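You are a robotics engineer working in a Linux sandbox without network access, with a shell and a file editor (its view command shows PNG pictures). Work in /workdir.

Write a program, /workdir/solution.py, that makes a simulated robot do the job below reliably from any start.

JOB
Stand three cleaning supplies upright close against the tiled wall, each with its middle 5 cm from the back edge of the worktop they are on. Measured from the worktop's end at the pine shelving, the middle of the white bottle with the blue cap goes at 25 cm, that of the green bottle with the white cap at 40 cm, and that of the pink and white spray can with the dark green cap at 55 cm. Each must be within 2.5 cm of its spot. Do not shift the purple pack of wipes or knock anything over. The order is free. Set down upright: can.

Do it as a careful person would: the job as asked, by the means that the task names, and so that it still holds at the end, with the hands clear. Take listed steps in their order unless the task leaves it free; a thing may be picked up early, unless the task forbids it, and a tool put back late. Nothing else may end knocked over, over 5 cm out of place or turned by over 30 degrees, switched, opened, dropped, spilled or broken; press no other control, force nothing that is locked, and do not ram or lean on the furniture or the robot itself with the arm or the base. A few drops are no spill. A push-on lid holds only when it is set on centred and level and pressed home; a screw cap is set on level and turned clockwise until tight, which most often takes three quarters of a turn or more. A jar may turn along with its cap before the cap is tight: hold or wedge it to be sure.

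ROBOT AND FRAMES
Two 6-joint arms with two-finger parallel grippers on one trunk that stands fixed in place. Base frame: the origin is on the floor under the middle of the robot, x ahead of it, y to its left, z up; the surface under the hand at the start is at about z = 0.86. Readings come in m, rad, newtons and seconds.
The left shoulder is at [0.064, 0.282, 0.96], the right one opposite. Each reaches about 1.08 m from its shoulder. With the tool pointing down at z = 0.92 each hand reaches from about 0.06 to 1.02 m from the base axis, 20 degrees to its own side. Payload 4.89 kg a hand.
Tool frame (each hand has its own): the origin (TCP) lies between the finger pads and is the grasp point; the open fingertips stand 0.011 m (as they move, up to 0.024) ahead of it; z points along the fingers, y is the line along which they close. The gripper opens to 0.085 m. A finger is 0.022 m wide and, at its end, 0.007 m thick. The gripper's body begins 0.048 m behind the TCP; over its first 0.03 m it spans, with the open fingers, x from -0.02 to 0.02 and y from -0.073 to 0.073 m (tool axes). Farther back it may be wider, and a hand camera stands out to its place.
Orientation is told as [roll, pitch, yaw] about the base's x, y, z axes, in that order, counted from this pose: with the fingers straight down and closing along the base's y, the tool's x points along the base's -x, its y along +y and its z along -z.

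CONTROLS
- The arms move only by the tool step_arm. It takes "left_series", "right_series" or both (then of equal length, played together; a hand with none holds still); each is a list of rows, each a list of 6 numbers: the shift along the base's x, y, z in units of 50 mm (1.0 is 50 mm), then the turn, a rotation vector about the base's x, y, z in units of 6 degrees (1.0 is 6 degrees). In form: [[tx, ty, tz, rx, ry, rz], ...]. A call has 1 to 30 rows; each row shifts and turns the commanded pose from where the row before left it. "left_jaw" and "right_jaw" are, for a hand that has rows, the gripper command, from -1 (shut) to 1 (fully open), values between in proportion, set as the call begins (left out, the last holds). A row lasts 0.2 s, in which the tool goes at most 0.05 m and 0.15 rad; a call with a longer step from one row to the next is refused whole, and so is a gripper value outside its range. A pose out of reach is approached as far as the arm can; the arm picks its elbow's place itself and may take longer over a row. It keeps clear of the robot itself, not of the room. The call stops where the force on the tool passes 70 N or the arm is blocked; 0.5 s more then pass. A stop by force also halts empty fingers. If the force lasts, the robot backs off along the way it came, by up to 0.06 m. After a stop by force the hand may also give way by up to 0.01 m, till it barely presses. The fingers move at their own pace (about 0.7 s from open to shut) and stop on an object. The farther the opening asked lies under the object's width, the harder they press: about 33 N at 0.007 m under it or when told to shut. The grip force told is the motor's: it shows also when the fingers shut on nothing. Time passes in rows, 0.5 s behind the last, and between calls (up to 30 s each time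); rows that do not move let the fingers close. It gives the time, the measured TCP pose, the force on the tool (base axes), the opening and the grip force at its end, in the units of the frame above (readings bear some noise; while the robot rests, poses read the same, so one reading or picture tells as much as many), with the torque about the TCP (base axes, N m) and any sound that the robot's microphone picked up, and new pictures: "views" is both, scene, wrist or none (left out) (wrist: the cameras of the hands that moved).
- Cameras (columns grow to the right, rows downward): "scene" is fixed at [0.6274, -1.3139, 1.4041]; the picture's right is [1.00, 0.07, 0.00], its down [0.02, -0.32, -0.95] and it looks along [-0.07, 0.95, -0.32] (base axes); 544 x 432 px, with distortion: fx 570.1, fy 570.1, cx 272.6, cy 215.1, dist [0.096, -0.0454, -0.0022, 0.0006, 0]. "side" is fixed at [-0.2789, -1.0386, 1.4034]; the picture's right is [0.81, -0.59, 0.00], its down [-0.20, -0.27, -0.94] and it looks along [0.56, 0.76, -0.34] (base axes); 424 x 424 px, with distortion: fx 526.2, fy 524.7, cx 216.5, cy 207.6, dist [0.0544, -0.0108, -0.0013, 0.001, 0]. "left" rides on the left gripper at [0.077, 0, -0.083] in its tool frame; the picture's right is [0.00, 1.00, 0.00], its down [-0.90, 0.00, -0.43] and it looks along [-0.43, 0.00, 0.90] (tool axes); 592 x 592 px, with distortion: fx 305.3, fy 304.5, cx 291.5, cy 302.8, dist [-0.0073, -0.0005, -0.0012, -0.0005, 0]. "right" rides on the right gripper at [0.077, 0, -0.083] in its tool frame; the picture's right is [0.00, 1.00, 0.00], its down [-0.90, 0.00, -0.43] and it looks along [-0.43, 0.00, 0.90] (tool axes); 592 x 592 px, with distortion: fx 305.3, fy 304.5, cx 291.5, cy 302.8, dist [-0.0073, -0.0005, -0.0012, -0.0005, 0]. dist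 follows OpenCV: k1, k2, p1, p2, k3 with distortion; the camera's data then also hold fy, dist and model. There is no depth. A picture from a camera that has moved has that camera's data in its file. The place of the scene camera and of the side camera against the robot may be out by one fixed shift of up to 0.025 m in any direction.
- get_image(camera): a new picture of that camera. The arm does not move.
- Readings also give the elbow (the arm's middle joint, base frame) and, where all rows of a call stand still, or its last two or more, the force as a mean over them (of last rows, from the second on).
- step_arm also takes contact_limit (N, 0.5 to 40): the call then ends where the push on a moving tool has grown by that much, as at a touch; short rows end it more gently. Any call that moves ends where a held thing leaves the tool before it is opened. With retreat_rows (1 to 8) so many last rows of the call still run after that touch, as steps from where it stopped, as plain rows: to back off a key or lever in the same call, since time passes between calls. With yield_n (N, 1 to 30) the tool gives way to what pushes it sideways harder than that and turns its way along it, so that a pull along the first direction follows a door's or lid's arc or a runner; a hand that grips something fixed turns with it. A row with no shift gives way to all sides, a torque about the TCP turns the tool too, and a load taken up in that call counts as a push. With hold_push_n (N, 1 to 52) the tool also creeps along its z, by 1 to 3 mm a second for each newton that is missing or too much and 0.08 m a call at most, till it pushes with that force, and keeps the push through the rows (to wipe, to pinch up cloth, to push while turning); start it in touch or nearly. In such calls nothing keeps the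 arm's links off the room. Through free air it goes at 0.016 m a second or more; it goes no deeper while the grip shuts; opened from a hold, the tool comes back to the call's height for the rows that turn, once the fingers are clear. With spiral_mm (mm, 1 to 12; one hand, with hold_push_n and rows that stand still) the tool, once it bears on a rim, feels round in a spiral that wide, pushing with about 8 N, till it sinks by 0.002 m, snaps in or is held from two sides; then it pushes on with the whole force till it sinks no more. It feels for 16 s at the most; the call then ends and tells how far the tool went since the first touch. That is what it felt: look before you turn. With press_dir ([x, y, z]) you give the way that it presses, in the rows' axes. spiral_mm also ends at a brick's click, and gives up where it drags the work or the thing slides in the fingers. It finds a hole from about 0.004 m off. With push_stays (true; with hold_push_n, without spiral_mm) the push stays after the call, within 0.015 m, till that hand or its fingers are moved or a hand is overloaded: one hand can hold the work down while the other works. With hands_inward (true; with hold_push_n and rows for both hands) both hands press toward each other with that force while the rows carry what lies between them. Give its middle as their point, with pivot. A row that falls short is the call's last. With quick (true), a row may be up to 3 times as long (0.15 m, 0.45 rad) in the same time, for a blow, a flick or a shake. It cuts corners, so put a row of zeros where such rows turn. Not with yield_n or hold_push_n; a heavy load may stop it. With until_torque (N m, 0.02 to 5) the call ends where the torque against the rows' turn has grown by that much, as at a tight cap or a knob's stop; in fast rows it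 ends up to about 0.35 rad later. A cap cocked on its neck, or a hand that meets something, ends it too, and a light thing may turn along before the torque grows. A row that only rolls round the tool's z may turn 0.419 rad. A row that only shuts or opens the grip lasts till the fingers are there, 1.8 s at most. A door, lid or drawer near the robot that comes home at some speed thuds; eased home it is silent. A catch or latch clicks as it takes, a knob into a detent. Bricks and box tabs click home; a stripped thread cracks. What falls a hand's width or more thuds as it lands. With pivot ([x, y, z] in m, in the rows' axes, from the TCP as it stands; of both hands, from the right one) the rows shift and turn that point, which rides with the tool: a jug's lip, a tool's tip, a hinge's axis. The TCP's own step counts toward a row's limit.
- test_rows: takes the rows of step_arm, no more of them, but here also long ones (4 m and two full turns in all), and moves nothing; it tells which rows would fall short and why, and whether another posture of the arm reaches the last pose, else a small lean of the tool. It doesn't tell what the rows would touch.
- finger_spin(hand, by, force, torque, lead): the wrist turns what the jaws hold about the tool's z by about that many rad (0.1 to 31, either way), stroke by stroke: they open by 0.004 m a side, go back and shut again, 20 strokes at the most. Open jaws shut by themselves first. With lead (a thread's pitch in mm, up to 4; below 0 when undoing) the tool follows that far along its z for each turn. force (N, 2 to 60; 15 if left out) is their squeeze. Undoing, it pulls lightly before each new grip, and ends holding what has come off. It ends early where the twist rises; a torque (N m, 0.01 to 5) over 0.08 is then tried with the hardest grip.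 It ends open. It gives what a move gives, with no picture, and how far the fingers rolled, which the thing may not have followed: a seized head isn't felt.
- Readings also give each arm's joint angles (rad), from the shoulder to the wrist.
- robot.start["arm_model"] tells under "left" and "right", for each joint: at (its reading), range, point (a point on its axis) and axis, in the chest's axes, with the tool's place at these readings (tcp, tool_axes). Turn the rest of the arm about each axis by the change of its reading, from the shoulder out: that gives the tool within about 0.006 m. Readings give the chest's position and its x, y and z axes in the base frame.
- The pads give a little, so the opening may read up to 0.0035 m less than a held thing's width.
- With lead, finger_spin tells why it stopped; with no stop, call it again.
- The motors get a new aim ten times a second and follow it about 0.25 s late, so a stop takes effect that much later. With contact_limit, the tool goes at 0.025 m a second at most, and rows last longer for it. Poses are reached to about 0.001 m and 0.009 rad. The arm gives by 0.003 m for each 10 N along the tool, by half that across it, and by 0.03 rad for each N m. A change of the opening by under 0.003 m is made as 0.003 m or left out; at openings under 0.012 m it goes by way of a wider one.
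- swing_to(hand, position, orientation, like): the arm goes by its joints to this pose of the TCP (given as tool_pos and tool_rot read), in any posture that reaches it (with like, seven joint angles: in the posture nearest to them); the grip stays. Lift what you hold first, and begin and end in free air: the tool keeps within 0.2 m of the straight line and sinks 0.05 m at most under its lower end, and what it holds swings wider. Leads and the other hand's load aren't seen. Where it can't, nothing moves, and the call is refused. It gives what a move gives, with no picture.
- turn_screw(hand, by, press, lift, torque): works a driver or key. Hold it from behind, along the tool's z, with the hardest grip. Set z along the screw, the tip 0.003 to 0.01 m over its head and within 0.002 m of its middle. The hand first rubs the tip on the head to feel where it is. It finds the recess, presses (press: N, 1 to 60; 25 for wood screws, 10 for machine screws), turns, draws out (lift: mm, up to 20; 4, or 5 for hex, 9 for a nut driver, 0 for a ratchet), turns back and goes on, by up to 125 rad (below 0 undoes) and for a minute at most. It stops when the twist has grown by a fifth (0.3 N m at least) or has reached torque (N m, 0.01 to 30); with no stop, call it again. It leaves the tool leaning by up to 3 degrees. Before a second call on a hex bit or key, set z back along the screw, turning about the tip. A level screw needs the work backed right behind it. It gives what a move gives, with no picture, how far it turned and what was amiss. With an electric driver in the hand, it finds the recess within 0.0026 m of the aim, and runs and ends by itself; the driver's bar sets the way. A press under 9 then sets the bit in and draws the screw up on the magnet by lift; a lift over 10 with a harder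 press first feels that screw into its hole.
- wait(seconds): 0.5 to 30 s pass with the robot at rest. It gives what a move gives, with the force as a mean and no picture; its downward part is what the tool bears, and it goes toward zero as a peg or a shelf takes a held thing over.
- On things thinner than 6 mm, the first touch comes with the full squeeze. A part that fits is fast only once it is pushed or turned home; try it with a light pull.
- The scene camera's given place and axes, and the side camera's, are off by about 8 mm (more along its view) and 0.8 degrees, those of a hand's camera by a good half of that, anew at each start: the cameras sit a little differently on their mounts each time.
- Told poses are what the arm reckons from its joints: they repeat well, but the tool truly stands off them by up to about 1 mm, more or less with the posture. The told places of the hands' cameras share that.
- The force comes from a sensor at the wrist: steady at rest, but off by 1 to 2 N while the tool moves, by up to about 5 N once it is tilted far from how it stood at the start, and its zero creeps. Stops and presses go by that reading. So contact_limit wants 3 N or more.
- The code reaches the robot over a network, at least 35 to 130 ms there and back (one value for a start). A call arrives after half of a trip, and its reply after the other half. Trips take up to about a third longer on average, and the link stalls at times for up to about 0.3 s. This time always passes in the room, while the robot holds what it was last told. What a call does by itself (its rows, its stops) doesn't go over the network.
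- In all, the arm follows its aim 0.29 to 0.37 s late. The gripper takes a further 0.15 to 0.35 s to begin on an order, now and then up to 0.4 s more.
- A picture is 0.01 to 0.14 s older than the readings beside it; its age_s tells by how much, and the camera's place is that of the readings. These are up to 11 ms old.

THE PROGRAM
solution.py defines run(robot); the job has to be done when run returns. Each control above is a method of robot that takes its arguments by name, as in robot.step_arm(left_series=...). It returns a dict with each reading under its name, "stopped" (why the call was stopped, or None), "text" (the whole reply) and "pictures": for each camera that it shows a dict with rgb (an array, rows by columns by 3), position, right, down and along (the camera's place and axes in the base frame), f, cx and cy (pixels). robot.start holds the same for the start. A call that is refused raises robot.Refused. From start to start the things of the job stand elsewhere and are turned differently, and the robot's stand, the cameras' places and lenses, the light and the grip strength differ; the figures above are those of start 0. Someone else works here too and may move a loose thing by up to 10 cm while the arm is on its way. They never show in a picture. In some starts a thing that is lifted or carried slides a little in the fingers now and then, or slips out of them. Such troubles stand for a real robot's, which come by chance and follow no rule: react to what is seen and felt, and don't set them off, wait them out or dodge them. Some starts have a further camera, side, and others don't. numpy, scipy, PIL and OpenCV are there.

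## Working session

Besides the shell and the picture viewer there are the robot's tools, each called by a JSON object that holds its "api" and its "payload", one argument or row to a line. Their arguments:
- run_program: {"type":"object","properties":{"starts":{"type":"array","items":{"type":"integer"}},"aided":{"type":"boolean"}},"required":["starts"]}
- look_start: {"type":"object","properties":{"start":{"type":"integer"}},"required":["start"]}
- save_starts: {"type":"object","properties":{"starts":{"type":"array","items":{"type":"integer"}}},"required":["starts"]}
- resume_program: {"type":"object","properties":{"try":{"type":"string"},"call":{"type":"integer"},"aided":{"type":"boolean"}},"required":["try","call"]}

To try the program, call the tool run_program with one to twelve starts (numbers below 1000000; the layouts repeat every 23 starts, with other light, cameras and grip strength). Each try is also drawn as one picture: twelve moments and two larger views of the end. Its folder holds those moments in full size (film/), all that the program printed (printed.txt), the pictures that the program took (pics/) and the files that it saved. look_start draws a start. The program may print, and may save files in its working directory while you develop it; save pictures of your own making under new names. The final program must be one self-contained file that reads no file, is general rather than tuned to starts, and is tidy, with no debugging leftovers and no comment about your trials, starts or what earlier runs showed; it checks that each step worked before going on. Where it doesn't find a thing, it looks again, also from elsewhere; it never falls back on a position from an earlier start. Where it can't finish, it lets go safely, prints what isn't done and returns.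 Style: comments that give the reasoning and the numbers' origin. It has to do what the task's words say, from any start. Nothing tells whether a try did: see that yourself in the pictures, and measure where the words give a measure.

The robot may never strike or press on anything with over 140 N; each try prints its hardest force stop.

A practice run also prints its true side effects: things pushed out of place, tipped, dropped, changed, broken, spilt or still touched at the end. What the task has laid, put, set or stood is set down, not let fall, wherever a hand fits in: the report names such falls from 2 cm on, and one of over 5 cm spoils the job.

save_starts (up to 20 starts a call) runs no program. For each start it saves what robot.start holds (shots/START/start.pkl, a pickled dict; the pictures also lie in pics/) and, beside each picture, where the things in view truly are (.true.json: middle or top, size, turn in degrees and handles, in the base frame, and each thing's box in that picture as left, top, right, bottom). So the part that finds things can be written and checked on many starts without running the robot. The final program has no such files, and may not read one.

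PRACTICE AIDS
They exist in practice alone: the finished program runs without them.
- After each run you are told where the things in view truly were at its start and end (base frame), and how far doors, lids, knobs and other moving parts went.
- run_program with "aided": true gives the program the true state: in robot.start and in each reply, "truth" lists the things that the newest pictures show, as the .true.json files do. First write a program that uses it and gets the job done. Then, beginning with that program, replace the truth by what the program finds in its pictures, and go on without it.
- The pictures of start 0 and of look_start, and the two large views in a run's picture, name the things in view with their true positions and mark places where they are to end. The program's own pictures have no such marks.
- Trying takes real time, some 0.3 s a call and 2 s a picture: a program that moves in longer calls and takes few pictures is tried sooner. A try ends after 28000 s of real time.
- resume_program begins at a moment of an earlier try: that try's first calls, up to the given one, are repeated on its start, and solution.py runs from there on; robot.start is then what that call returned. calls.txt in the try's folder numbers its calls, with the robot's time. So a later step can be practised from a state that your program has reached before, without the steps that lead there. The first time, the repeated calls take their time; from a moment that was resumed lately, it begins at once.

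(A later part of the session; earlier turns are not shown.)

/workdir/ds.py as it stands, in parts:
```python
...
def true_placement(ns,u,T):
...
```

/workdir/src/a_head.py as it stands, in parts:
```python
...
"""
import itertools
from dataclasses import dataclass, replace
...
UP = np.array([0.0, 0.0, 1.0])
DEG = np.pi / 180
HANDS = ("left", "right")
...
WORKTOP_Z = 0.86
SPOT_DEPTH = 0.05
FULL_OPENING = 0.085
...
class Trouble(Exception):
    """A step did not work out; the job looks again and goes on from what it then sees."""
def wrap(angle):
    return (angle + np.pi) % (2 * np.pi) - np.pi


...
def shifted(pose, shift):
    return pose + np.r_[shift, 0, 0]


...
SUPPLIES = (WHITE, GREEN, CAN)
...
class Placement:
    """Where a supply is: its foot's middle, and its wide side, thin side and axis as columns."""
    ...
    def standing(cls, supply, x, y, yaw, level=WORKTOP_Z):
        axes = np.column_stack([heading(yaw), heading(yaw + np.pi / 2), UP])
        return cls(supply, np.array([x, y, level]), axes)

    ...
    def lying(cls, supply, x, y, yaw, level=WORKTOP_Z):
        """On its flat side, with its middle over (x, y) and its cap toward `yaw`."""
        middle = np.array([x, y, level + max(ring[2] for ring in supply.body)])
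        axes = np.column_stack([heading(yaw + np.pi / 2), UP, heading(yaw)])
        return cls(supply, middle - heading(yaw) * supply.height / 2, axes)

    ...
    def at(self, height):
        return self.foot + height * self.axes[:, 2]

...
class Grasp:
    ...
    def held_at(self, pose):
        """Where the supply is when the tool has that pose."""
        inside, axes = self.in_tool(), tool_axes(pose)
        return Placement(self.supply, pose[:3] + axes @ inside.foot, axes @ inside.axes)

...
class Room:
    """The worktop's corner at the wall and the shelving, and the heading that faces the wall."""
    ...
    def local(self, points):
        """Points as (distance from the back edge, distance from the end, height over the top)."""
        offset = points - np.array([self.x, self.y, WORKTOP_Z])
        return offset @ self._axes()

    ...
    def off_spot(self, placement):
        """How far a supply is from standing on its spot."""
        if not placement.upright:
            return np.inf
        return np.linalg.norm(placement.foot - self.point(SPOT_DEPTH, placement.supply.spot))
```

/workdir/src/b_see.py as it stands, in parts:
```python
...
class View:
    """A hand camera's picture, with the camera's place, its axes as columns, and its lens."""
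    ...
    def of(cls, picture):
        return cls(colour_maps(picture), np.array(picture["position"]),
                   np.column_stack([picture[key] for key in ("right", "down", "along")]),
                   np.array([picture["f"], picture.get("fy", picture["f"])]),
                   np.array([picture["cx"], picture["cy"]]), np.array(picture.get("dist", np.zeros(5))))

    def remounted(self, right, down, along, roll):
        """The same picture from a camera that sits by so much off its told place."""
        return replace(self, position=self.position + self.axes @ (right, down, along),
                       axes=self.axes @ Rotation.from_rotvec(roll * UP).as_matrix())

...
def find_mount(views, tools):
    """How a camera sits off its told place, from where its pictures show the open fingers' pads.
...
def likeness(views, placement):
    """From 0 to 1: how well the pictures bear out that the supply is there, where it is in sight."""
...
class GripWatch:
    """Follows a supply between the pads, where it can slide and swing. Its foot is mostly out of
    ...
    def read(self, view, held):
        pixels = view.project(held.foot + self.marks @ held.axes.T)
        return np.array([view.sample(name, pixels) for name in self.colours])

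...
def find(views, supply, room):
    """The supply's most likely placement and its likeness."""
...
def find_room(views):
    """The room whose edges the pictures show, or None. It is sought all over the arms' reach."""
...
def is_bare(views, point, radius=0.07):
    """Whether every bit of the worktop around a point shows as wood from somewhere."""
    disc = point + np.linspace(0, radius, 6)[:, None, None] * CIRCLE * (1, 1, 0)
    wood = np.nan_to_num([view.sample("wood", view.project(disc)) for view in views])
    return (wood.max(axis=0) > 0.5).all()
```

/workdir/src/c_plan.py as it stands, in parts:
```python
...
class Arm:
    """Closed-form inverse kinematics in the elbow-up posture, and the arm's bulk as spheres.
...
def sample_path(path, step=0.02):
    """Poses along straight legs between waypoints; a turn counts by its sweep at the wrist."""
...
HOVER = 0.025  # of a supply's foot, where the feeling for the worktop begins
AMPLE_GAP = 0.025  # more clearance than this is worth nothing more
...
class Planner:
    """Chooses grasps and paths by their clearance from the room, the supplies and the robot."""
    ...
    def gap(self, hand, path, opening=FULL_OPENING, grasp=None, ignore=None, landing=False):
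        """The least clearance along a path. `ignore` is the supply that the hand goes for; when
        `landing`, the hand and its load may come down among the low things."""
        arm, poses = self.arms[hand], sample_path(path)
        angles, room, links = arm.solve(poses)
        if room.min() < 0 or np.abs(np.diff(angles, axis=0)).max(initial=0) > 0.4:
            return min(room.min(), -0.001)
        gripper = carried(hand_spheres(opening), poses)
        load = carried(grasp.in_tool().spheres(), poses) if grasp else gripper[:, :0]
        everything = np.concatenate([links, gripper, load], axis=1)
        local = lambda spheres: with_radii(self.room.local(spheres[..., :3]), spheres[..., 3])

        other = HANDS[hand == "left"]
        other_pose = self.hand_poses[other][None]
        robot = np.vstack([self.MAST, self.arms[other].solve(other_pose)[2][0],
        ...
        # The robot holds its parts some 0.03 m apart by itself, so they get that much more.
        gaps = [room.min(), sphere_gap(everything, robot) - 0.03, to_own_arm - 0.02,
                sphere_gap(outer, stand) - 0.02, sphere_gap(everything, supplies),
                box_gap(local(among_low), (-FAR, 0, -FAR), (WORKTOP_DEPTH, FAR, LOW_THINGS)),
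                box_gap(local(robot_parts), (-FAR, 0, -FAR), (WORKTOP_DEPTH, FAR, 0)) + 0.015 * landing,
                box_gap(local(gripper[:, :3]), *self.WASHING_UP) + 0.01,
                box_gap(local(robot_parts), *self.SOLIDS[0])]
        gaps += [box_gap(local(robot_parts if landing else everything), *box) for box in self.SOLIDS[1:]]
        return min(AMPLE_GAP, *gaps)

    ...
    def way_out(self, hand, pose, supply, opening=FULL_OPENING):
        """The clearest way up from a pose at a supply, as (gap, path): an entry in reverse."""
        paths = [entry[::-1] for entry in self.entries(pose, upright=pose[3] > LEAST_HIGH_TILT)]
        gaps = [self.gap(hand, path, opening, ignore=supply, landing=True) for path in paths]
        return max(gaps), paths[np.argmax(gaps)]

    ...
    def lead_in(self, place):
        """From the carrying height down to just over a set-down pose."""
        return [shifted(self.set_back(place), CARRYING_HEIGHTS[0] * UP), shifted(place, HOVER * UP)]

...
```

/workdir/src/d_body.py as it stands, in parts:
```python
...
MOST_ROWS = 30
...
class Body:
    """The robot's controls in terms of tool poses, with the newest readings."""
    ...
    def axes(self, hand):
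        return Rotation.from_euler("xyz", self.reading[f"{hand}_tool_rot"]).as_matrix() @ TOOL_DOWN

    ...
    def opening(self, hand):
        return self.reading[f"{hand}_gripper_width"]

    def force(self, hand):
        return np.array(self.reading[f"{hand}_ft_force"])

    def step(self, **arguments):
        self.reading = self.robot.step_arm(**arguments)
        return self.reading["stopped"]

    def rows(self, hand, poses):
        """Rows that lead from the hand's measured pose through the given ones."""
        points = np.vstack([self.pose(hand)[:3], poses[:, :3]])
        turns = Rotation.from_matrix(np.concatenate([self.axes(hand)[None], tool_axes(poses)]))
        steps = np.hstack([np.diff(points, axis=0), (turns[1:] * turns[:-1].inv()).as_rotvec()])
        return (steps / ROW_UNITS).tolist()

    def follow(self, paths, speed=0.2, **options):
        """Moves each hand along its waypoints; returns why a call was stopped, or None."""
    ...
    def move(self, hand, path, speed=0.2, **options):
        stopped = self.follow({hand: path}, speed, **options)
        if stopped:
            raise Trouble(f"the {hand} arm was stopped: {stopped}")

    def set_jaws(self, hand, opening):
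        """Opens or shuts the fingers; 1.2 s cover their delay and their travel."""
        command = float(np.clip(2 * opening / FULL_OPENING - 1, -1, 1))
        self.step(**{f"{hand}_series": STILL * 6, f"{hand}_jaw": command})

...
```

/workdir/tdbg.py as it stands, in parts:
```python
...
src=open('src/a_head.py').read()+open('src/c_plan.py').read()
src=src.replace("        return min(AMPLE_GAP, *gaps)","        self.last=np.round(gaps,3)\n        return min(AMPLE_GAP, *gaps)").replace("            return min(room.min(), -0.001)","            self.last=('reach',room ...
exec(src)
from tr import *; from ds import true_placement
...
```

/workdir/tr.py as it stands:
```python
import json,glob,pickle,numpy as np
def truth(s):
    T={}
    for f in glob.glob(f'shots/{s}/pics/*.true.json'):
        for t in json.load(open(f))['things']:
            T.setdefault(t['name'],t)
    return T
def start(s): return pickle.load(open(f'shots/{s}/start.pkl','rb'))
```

```bash
cd /workdir; python3 - <<'E'
p='src/d_body.py'; s=open(p).read()
s=s.replace('''    def step(self, **arguments):
        self.reading = self.robot.step_arm(**arguments)
        return self.reading["stopped"]
''','''    def step(self, **arguments):
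        try:
            self.reading = self.robot.step_arm(**arguments)
        except self.robot.Refused as refusal:
            raise Trouble(f"a move was refused: {refusal}") from refusal
        return self.reading["stopped"]
''')
s=s.replace('''    def force(self, hand):
        return np.array(self.reading[f"{hand}_ft_force"])

''','')
s=s.replace('''    def set_jaws(self, hand, opening):''','''    def lower(self, hand, distance):
        """Sinks by at most `distance`; returns whether it ended on a touch. Rows of 1.5 mm keep
        what the arm's lag adds to the 4 N of the touch to a few newtons."""
        depths = np.arange(0.0015, distance, 0.0015)
        poses = np.array([shifted(self.pose(hand), -depth * UP) for depth in depths])
        return any(self.step(**{f"{hand}_series": self.rows(hand, part)}, contact_limit=4)
                   for part in np.array_split(poses, -(-len(poses) // MOST_ROWS)))

    def set_jaws(self, hand, opening):''')
open(p,'w').write(s)
E
cat > src/e_job.py <<'E'


# ---------------------------------------------------------------------------------------------
# The job
# ---------------------------------------------------------------------------------------------

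def stations(left, right):
    """Poses for both hands, each given as (x, y, z, tilt in degrees)."""
    return {hand: np.array([*pose[:3], pose[3] * DEG, 0]) for hand, pose in zip(HANDS, (left, right))}


# Close to the robot and half a metre over the worktop, so they are free wherever the room stands.
PARKED = stations((0.27, 0.38, 1.34, 0), (0.30, -0.45, 1.34, 0))
IN_FRONT = stations((0.36, 0.20, 1.37, 0), (0.36, -0.25, 1.37, 0))
LOOKING_UP = stations((0.40, 0.15, 1.42, 25), (0.40, -0.25, 1.42, 25))
LOOKING_BACK = stations((0.30, 0.15, 1.35, -30), (0.30, -0.25, 1.35, -35))

SURE = 0.2  # likeness: a supply that is there scores 0.27 and more, a chance match 0.11 at most
ON_SPOT = 0.016  # the 0.025 allowed, less the error of the measuring
AIM_DEPTH = SPOT_DEPTH + 0.004  # leaves a bottle's 0.04 half width some more room to the tiles
NUDGE = 0.015  # a supply that shows farther than this from where it was found has been moved
SLOW, BRISK = 0.12, 0.18  # speeds with a load: off the worktop, and through the air
MOST_TRANSFERS = 12
MOST_CARRIES = 8


class Job:
    """Looks, moves one supply, and looks again, until all of them stand on their spots."""

    def __init__(self, robot):
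        self.body = Body(robot)
        self.arms = {hand: Arm(robot.start, hand) for hand in HANDS}
        self.mounts, self.room, self.views, self.placements = {}, None, [], {}

    def planner(self):
        return Planner(self.arms, self.room, self.body.poses(), self.placements)

    def look(self, hand):
        return View.of(self.body.picture(hand)).remounted(*self.mounts[hand])

    def go(self, hand, pose):
        route = self.planner().route(hand, self.body.pose(hand), pose)
        if route is None:
            raise Trouble(f"the {hand} arm has no clear way")
        self.body.move(hand, route[1:])

    def visit(self, poses):
        """Brings the empty hands to their poses, and returns those that got there."""
        arrived = []
        for hand, pose in poses.items():
            with suppress(Trouble):
                self.go(hand, pose)
                arrived.append(hand)
        return arrived

    def over_worktop(self, left, right):
        """Stations that look down on the back of the worktop, that far from its end."""
        return stations(*((*self.room.point(0.42, along, 0.40), 22) for along in (left, right)))

    # -- Looking ------------------------------------------------------------------------------

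    def take_bearings(self):
        """Finds the cameras' mounts and the room: roughly from afar, then from over the worktop."""
        shots = {hand: [] for hand in HANDS}

        def measure(hands):
            for hand in hands:
                tool = self.body.pose(hand)[:3], self.body.axes(hand)
                shots[hand].append((View.of(self.body.picture(hand)), tool))
                self.mounts[hand] = find_mount(*zip(*shots[hand]))
            views = [view.remounted(*self.mounts[hand]) for hand in HANDS for view, _ in shots[hand]]
            self.room = find_room(views) or self.room

        self.body.follow({hand: [shifted(pose, 0.09 * UP)] for hand, pose in self.body.poses().items()})
        for poses in (IN_FRONT, LOOKING_UP, PARKED):
            self.body.follow({hand: [pose] for hand, pose in poses.items()})
            measure(HANDS)
            if self.room:
                return measure(self.visit(self.over_worktop(0.22, 0.62)))
        raise Trouble("the worktop's back edge and end were not found")

    def survey(self):
        """Finds the supplies afresh from two stations a hand, and from more while one is missing."""
        self.views = []
        tour = [self.over_worktop(0.24, 0.62), IN_FRONT, PARKED, LOOKING_BACK, self.over_worktop(0.4, 1.0)]
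        for count, poses in enumerate(tour, 1):
            self.views += [self.look(hand) for hand in self.visit(poses)]
            if count >= 2:
                found = [find(self.views, supply, self.room) for supply in SUPPLIES]
                self.placements = {placement.supply: placement for placement, score in found if score > SURE}
                if len(self.placements) == len(SUPPLIES):
                    break
        self.visit(PARKED)

    # -- Deciding -----------------------------------------------------------------------------

    def spot(self, supply):
        return Placement.standing(supply, *self.room.point(AIM_DEPTH, supply.spot)[:2], self.room.yaw)

    def stopovers(self, supply, upright):
        """Placements on bare bits of the worktop's front, where the arms are at their freest."""
        for along in sorted(np.arange(0.2, 1.0, 0.05), key=lambda along: abs(self.room.point(0, along)[1])):
            point = self.room.point(0.665, along)
            if upright and is_bare(self.views, point, 0.08):
                yield Placement.standing(supply, *point[:2], self.room.yaw)
            elif not upright and is_bare(self.views, point, supply.height / 2 + 0.012):
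                yield from (Placement.lying(supply, *point[:2], yaw * DEG) for yaw in (90, -90, 0))

    def by_stopover(self, placement):
        """A transfer to where the supply can be gripped anew for its spot, or None."""
        planner, supply = self.planner(), placement.supply
        for stopover in self.stopovers(supply, placement.upright):
            transfer = planner.transfer(placement, stopover)
            if transfer:
                later = Planner(self.arms, self.room, PARKED, self.placements | {supply: transfer.goal})
                if later.transfer(transfer.goal, self.spot(supply)):
                    return transfer
        return None

    def next_transfer(self):
        """Lying supplies go first, since the hand needs the most room for them; then the easiest."""
        planner = self.planner()
        for upright in (False, True):
            waiting = [placement for placement in self.placements.values()
                       if placement.upright == upright and self.room.off_spot(placement) > ON_SPOT]
            direct = (planner.transfer(placement, self.spot(placement.supply)) for placement in waiting)
            transfer = (max(filter(None, direct), key=lambda transfer: transfer.merit, default=None)
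                        or next(filter(None, map(self.by_stopover, waiting)), None))
            if transfer:
                return transfer
        return None

    # -- Handling -----------------------------------------------------------------------------

    def reach_for(self, transfer):
        """Puts the open fingers around the supply, aiming anew from a picture at each waypoint."""
        hand, grasp, pick = transfer.hand, transfer.grasp, transfer.entry[-1]
        found = seen = self.placements[grasp.supply]
        self.go(hand, transfer.entry[0])
        for count, waypoint in enumerate([*transfer.entry[1:], pick]):
            view = self.look(hand)
            seen = refit([view], seen, turn=not found.upright)
            middles = [placement.at(grasp.height) for placement in (found, seen)]
            if likeness([view], seen) < SURE or np.linalg.norm(np.subtract(*middles)) > NUDGE:
                raise Trouble("it is not where it was")
            if count == 0 and transfer.opening < FULL_OPENING:
                self.body.set_jaws(hand, transfer.opening)
            correction = grasp.pose(seen, pick[4] + wrap(seen.yaw - found.yaw)) - pick
            self.body.move(hand, [waypoint + correction], SLOW, contact_limit=8)

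    def holds(self, hand, supply):
        return self.body.opening(hand) > 2 * supply.cap[-1][2] - 0.004  # less the pads' give

    def grip(self, hand, grasp):
        self.body.set_jaws(hand, 0)
        if abs(self.body.opening(hand) - grasp.width) > 0.012:
            raise Trouble(f"the fingers shut to {self.body.opening(hand):.3f} m, not {grasp.width:.3f} m")
        return GripWatch(self.look(hand), self.body.pose(hand), grasp)

    def stayed_put(self, hand, watch):
        """Whether the load sits in the fingers as it did at the last look."""
        if not self.holds(hand, watch.grasp.supply):
            raise Trouble("it slipped out of the fingers")
        return not watch.has_slid(self.look(hand), self.body.pose(hand))

    def carry(self, hand, watch, way):
        """Follows a way to the worktop. Returns False as soon as that needs planning anew."""
        _, lift, path, place = way
        head, hover = self.planner().lead_in(place)
        legs = [(pose, dict(speed=SLOW)) for pose in lift[1:]]
        legs += [(pose, dict(speed=BRISK)) for pose in sample_path(path, step=0.25)[1:]]
        legs += [(hover, dict(speed=SLOW, contact_limit=5))]
        for pose, options in legs:
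            stopped = self.body.follow({hand: [pose]}, **options)
            if not self.stayed_put(hand, watch) or stopped:
                return False
        # A touch at another height than the worktop's is on something else, or with the load askew.
        touched = self.body.lower(hand, HOVER + 0.015)
        level = abs(self.body.pose(hand)[2] - place[2]) < 0.015
        return self.stayed_put(hand, watch) and touched and level

    def set_down(self, hand, watch, goals):
        """Brings the load to the first of the goals that it can reach as it now sits in the hand."""
        for _ in range(MOST_CARRIES):
            planner = self.planner()
            ways = (planner.carry(hand, watch.grasp, self.body.pose(hand), goal) for goal in goals)
            way = next(filter(None, ways), None)
            if way is None:
                break
            if self.carry(hand, watch, way):
                self.placements[watch.grasp.supply] = watch.grasp.held_at(self.body.pose(hand))
                return
        raise Trouble("it could not be brought to a free place")

    def let_go(self, hand, supply):
        """Opens the hand, which holds nothing in the air, and takes it up and away."""
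        if self.holds(hand, supply):
            self.body.set_jaws(hand, FULL_OPENING)
        _, path = self.planner().way_out(hand, self.body.pose(hand), supply, self.body.opening(hand))
        self.body.follow({hand: path[1:]}, SLOW)
        self.body.set_jaws(hand, FULL_OPENING)

    def perform(self, transfer):
        hand, supply = transfer.hand, transfer.grasp.supply
        origin, watch = self.placements[supply], None
        try:
            self.reach_for(transfer)
            watch = self.grip(hand, transfer.grasp)
            self.set_down(hand, watch, [transfer.goal, *self.stopovers(supply, True), origin])
        except Trouble as trouble:
            print(f"The {supply.name} needs another try: {trouble}.")
            if watch and self.holds(hand, supply):
                self.body.lower(hand, self.body.pose(hand)[2] - WORKTOP_Z)
        self.let_go(hand, supply)
        self.visit({hand: PARKED[hand]})

    def report(self):
        for supply in SUPPLIES:
            placement = self.placements.get(supply)
            if placement is None:
                print(f"Not done: the {supply.name} was not found.")
            elif not placement.upright:
                print(f"Not done: the {supply.name} lies on its side.")
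            else:
                off = self.room.off_spot(placement)
                print(f"{'Done' if off <= ON_SPOT else 'Not done'}: the {supply.name} stands "
                      f"{off * 1000:.0f} mm from its spot.")


def run(robot):
    job = Job(robot)
    try:
        job.take_bearings()
        job.survey()
        for _ in range(MOST_TRANSFERS):
            transfer = job.next_transfer()
            if transfer is None:
                break
            job.perform(transfer)
            job.survey()
    except Trouble as trouble:
        print(f"Stopped: {trouble}.")
    job.report()
E
sed -i 's/^import itertools$/import itertools\nfrom contextlib import suppress/' src/a_head.py
cat > src/z_dev.py <<'E'


# ---- development logging (not part of the final program) ----
import sys, pickle, time
_LOG = []
def _note(*a): _LOG.append(' '.join(map(str, a)))
_perform, _look, _survey, _follow, _step, _run, _slid, _refit = Job.perform, Job.look, Job.survey, Body.follow, Body.step, run, GripWatch.has_slid, refit
_J = {}
def perform(self, t):
    g = t.grasp
    print('%s %s h%d t%d w%d yaw %d op%d ->%s %s' % (g.supply.name[:5], t.hand[0], g.height*1e3, g.tilt/DEG, g.across_wide, t.entry[-1][4]/DEG, t.opening*1e3, self.room.local(t.goal.foot)[:2].round(2), '' if t.goal.upright else 'lying'))
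    _note('PERFORM', g, t.hand)
    _perform(self, t)
def survey(self):
    _survey(self)
    _note('SURVEY', len(self.views), [(s.name[:5], p.at(.1).round(3).tolist(), int(p.yaw/DEG), p.upright, round(float(likeness(self.views, p)), 2)) for s, p in self.placements.items()])
    if len(self.views) != 4: print('survey views', len(self.views), [s.name[:5] for s in self.placements])
def step(self, **k):
    r = _step(self, **k); h = 'left' if 'left_series' in k else 'right'
    _note('  step', h[0], 't=%.1f' % self.reading['clock'], self.pose(h).round(3).tolist(), 'w', self.opening(h), 'F', self.reading[h+'_ft_force'], {a: b for a, b in k.items() if 'series' not in a}, r or '')
    if r and k.get('contact_limit') != 4: print('  stop t=%.0f' % self.reading['clock'], r[:70])
    return r
def has_slid(self, view, pose):
    r = _slid(self, view, pose); g = self.grasp
    _note('  watch', r, round(g.height, 3), round(g.back, 3), round(g.tilt/DEG))
    if r: print('  slid h%d b%d t%d' % (g.height*1e3, g.back*1e3, g.tilt/DEG))
    return r
_picture = Body.picture
_PICS = []
def picture(self, camera):
    p = _picture(self, camera); _note('  picture', len(_PICS), camera)
    _PICS.append(dict(hand=camera, pic=p, pose=self.pose(camera), opening=self.opening(camera), clock=self.reading['clock']))
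    return p
_bear = Job.take_bearings
def take_bearings(self):
    _J['job'] = self; _bear(self); _note('ROOM', self.room, self.mounts); print('room %.3f %.3f %.1f' % (self.room.x, self.room.y, self.room.yaw/DEG))
def refit(views, placement, *a, **k):
    r = _refit(views, placement, *a, **k)
    if sys._getframe(1).f_code.co_name == 'reach_for': _note('  refit', r.at(.1).round(4).tolist(), int(r.yaw/DEG), round(float(likeness(views, r)), 2))
    return r
Job.perform, Job.survey, Body.step, GripWatch.has_slid, Body.picture, Job.take_bearings = perform, survey, step, has_slid, picture, take_bearings
def run(robot):
    t0 = time.time()
    try: _run(robot)
    finally:
        j = _J['job']; print('clock %.0f real %.0f pics %d' % (j.body.reading['clock'], time.time()-t0, len(_PICS)))
        open('log.txt', 'w').write('\n'.join(_LOG)+'\n')
        pickle.dump(dict(pics=_PICS, room=j.room and (j.room.x, j.room.y, j.room.yaw), mounts=j.mounts), open('pics.pkl', 'wb'))
E
cat > build.sh <<'E'
cd /workdir; cat src/a_head.py src/b_see.py src/c_plan.py src/d_body.py src/e_job.py ${1:+src/z_dev.py} > solution.py; python3 -c "import solution"; rm -rf __pycache__; wc -l solution.py
E
sh build.sh dev; df -h . | tail -1
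cat > tjob.py <<'E'
"""offline: stations and next_transfer with true placements"""
import sys,time
exec(''.join(open('src/%s.py'%f).read() for f in 'a_head b_see c_plan d_body e_job'.split()))
from tr import *; from ds import true_placement
class R: pass
for s in map(int,sys.argv[1:]):
    T=truth(s); st=start(s); w=T['kitchen unit worktop']['top']; r=R(); r.start=st
    j=Job(r); j.room=Room(w[0]+.4,w[1]+.65,0); j.placements={u:true_placement(globals(),u,T) for u in SUPPLIES}
    cur=j.body.poses(); j.body.poses=lambda:dict(cur); out=[]
    for name,poses,blind in (('up',{h:shifted(p,.09*UP) for h,p in cur.items()},1),('front',IN_FRONT,1),('lookup',LOOKING_UP,1),('park',PARKED,1),('near',j.over_worktop(.22,.62),0),('front',IN_FRONT,0),('park',PARKED,0),('back',LOOKING_BACK,0),('far',j.over_worktop(.4,1.),0),('park',PARKED,0)):
        for h in HANDS:
            P=j.planner(); rt=[cur[h],poses[h]] if blind else P.route(h,cur[h],poses[h])
            g=rt and P.gap(h,rt)
            if not rt or g<.02 or len(rt)>2: out.append('%s.%s:%s'%(name,h[0],rt and '%d/%.3f'%(len(rt),g)))
            if rt: cur[h]=poses[h]
    print(s,j.room.x,round(j.room.y,3),*out)
E
python3 tjob.py $(seq 0 22)
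```

```text
1243 solution.py
/dev/vda        252G  2.3G   79G   3% /
0 0.991 0.397
1 0.991 0.397
2 0.991 0.397
3 0.991 0.447
4 1.041 0.347
5 0.991 0.447
6 0.991 0.397
7 0.991 0.397
8 1.041 0.347
9 1.041 0.347
10 0.991 0.397
11 0.991 0.397
12 1.041 0.447
13 0.991 0.597
14 0.991 0.347 up.l:2/-0.003 front.l:2/-0.003
15 0.991 0.347
16 1.041 0.447
17 0.991 0.347
18 1.041 0.347
19 0.991 0.397
20 0.991 0.447
21 0.991 0.347 up.l:2/0.004 up.r:2/0.018 front.l:2/-0.001 far.r:2/0.019 park.r:2/0.019
22 0.991 0.447
```

```bash
cd /workdir; cat > /tmp/t.py <<'E'
import sys,time
sys.path.insert(0,'/workdir')
src=''.join(open('src/%s.py'%f).read() for f in 'a_head b_see c_plan d_body e_job'.split())
src=src.replace("        return min(AMPLE_GAP, *gaps)","        self.last=np.round(gaps,3)\n        return min(AMPLE_GAP, *gaps)").replace("            return min(room.min(), -0.001)","            self.last=('reach',room.min().round(3),room.argmin(),len(room),np.abs(np.diff(angles, axis=0)).max(initial=0).round(2))\n            return min(room.min(), -0.001)")
exec(src)
np.set_printoptions(linewidth=200,suppress=True)
from tr import *; from ds import true_placement
class R: pass
for s in range(40):
    T=truth(s); st=start(s); w=T['kitchen unit worktop']['top']; r=R(); r.start=st
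    j=Job(r); j.room=Room(w[0]+.4,w[1]+.65,0); j.placements={u:true_placement(globals(),u,T) for u in SUPPLIES}
    cur=j.body.poses(); P=j.planner(); o=[]
    for h in HANDS:
        for path in ([cur[h]],[cur[h],shifted(cur[h],.09*UP)],[shifted(cur[h],.09*UP),IN_FRONT[h]]):
            g=P.gap(h,path)
            if g<.02: o.append('%s%d %.3f %s'%(h[0],len(path),g,P.last if isinstance(P.last,tuple) else P.last.argmin()))
    print(s,j.room.x,round(j.room.y,3),cur['left'][:3].round(2),cur['right'][:3].round(2),*o)
E
python3 /tmp/t.py
```

```text
0 0.991 0.397 [0.53 0.3  1.14] [ 0.59 -0.29  1.12]
1 0.991 0.397 [0.5  0.25 1.15] [ 0.45 -0.15  1.17]
2 0.991 0.397 [0.49 0.27 1.2 ] [ 0.53 -0.19  1.14]
3 0.991 0.447 [0.49 0.27 1.17] [ 0.53 -0.19  1.19]
4 1.041 0.347 [0.55 0.12 1.15] [ 0.61 -0.49  1.12]
5 0.991 0.447 [0.51 0.23 1.21] [ 0.46 -0.12  1.2 ]
6 0.991 0.397 [0.37 0.13 1.16] [ 0.54 -0.16  1.12]
7 0.991 0.397 [0.51 0.24 1.17] [ 0.54 -0.3   1.19]
8 1.041 0.347 [0.54 0.15 1.16] [ 0.49 -0.27  1.21]
9 1.041 0.347 [0.46 0.09 1.21] [ 0.62 -0.41  1.14]
10 0.991 0.397 [0.45 0.15 1.21] [ 0.56 -0.21  1.15]
11 0.991 0.397 [0.49 0.27 1.13] [ 0.55 -0.11  1.12]
12 1.041 0.447 [0.54 0.34 1.16] [ 0.47 -0.08  1.2 ]
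13 0.991 0.597 [0.36 0.43 1.12] [ 0.47 -0.01  1.17]
14 0.991 0.347 [0.48 0.3  1.16] [ 0.53 -0.19  1.12] l1 -0.003 9 l2 -0.003 9 l2 -0.003 9
15 0.991 0.347 [0.45 0.14 1.21] [ 0.5  -0.25  1.21]
16 1.041 0.447 [0.51 0.23 1.17] [ 0.53 -0.18  1.17]
17 0.991 0.347 [0.5  0.25 1.17] [ 0.54 -0.16  1.17]
18 1.041 0.347 [0.5  0.25 1.19] [ 0.54 -0.16  1.11]
19 0.991 0.397 [0.48 0.28 1.14] [ 0.51 -0.28  1.14]
20 0.991 0.447 [0.5  0.25 1.14] [ 0.53 -0.18  1.12]
21 0.991 0.347 [0.55 0.12 1.12] [ 0.61 -0.37  1.11] l1 0.004 9 l2 0.004 9 l2 -0.001 9 r1 0.018 12 r2 0.018 12
22 0.991 0.447 [0.48 0.28 1.13] [ 0.54 -0.14  1.11]
23 0.991 0.397 [0.49 0.27 1.18] [ 0.54 -0.17  1.16]
24 0.991 0.397 [0.5  0.26 1.15] [ 0.53 -0.2   1.14]
25 0.991 0.397 [0.49 0.27 1.12] [ 0.55 -0.13  1.12]
26 0.991 0.447 [0.47 0.3  1.2 ] [ 0.53 -0.19  1.11]
27 1.041 0.347 [0.47 0.07 1.13] [ 0.6  -0.45  1.14]
28 0.991 0.447 [0.47 0.3  1.16] [ 0.55 -0.12  1.13]
29 0.991 0.397 [0.44 0.18 1.2 ] [ 0.53 -0.19  1.14]
30 0.991 0.397 [0.53 0.17 1.11] [ 0.58 -0.35  1.12] l1 0.017 9 l2 0.017 9 l2 0.017 9
31 1.041 0.347 [0.45 0.15 1.2 ] [ 0.49 -0.27  1.16]
32 1.041 0.347 [0.54 0.14 1.17] [ 0.59 -0.39  1.12] l1 0.019 9 l2 0.019 9 l2 0.019 9
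33 0.991 0.397 [0.45 0.14 1.2 ] [ 0.56 -0.31  1.19]
34 0.991 0.397 [0.51 0.24 1.16] [ 0.55 -0.1   1.12]
35 1.041 0.447 [0.49 0.27 1.21] [ 0.47 -0.08  1.13]
36 0.991 0.597 [0.5  0.44 1.21] [ 0.47 -0.    1.13]
37 0.991 0.347 [0.51 0.24 1.17] [ 0.54 -0.16  1.14]
38 0.991 0.347 [0.44 0.18 1.12] [ 0.5  -0.26  1.19]
39 1.041 0.447 [0.5  0.26 1.18] [ 0.6 -0.2  1.1]
```

{"api": "run_program", "payload": {
  "starts": [46]
}}

```text
start 46: the program ran to its end; ended at 226 s after 121 calls; force stops 0; side effects: cream cleaner tipped; picture: runs/009_start46/film.png
truly, at the start (base frame, m): cream cleaner middle [0.537, 0.163, 0.963], turned 0.0 degrees; kitchen unit worktop top [0.591, -0.253, 0.86], turned -90.0 degrees; washing-up liquid middle [0.321, 0.037, 0.972], turned 0.0 degrees; air freshener can middle [0.447, -0.073, 0.957], turned 23.0 degrees; pack of floor wipes middle [0.311, -0.351, 0.886], turned 109.0 degrees; cream cleaner flip lid middle [0.537, 0.163, 1.07], turned to -0.0 degrees (shut 0.0, open 150.0); lid middle [0.447, -0.073, 1.05], turned 23.0 degrees; wooden scrubbing brush middle [0.54, 0.23, 0.907], turned 0.0 degrees; vinegar mister cap middle [0.703, 0.37, 0.978], turned -70.0 degrees; water mister button middle [0.734, 0.321, 0.981], slid to -0.0 (shut 0.0, open 0.004); water mister cap middle [0.734, 0.321, 0.978], turned -70.0 degrees; towel roll middle [0.616, 0.48, 1.051]; soap mister button middle [0.75, 0.378, 0.981], slid to -0.0 (shut 0.0, open 0.004); soap mister cap middle [0.75, 0.378, 0.978], turned -70.0 degrees; vinegar mister middle [0.703, 0.37, 0.915], turned -70.0 degrees; water mister middle [0.734, 0.321, 0.915], turned -70.0 degrees
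truly, at the end (base frame, m): cream cleaner middle [0.79, -0.041, 0.883], turned 149.0 degrees; kitchen unit worktop top [0.591, -0.253, 0.86], turned -90.0 degrees; washing-up liquid middle [0.927, -0.009, 0.973], turned 6.0 degrees; air freshener can middle [0.924, -0.16, 0.957], turned -5.0 degrees; pack of floor wipes middle [0.311, -0.351, 0.886], turned 109.0 degrees; sign slider middle [0.592, 0.523, 1.278], slid to 0.0 (shut 0.0, open 0.058); sesame jar middle [0.582, 0.518, 1.544], turned -90.0 degrees; dishwasher sign middle [0.621, 0.528, 1.278], turned 0.0 degrees
truly, parts that move: cream cleaner flip lid turns from 0 (shut) to 150 (open) degrees: -0 at the start, -0 to -0 on the way, 0 at the end; water mister button slides from 0 (shut) to 4 (open) mm: -0 at the start, -0 to -0 on the way, -0 at the end; soap mister button slides from 0 (shut) to 4 (open) mm: -0 at the start, -0 to -0 on the way, -0 at the end; sign slider slides from 0 (shut) to 58 (open) mm: 0 at the start, 0 to 0 on the way, 0 at the end; vinegar mister button slides from 0 (shut) to 4 (open) mm: -0 at the start, -0 to -0 on the way, -0 at the end
room 0.981 0.390 -0.2
green r h120 t55 w0 yaw -11 op85 ->[0.05 0.4 ] 
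white r h140 t55 w0 yaw 0 op85 ->[0.05 0.25] 
  stop t=126 stopped in row 5 (right hand): the held thing left the tool; the comma
The white bottle needs another try: it slipped out of the fingers.
spray r h135 t56 w0 yaw 0 op85 ->[0.05 0.55] 
  slid h157 b8 t55
Not done: the white bottle lies on its side.
Done: the green bottle stands 16 mm from its spot.
Done: the spray can stands 15 mm from its spot.
clock 226 real 317 pics 49
```

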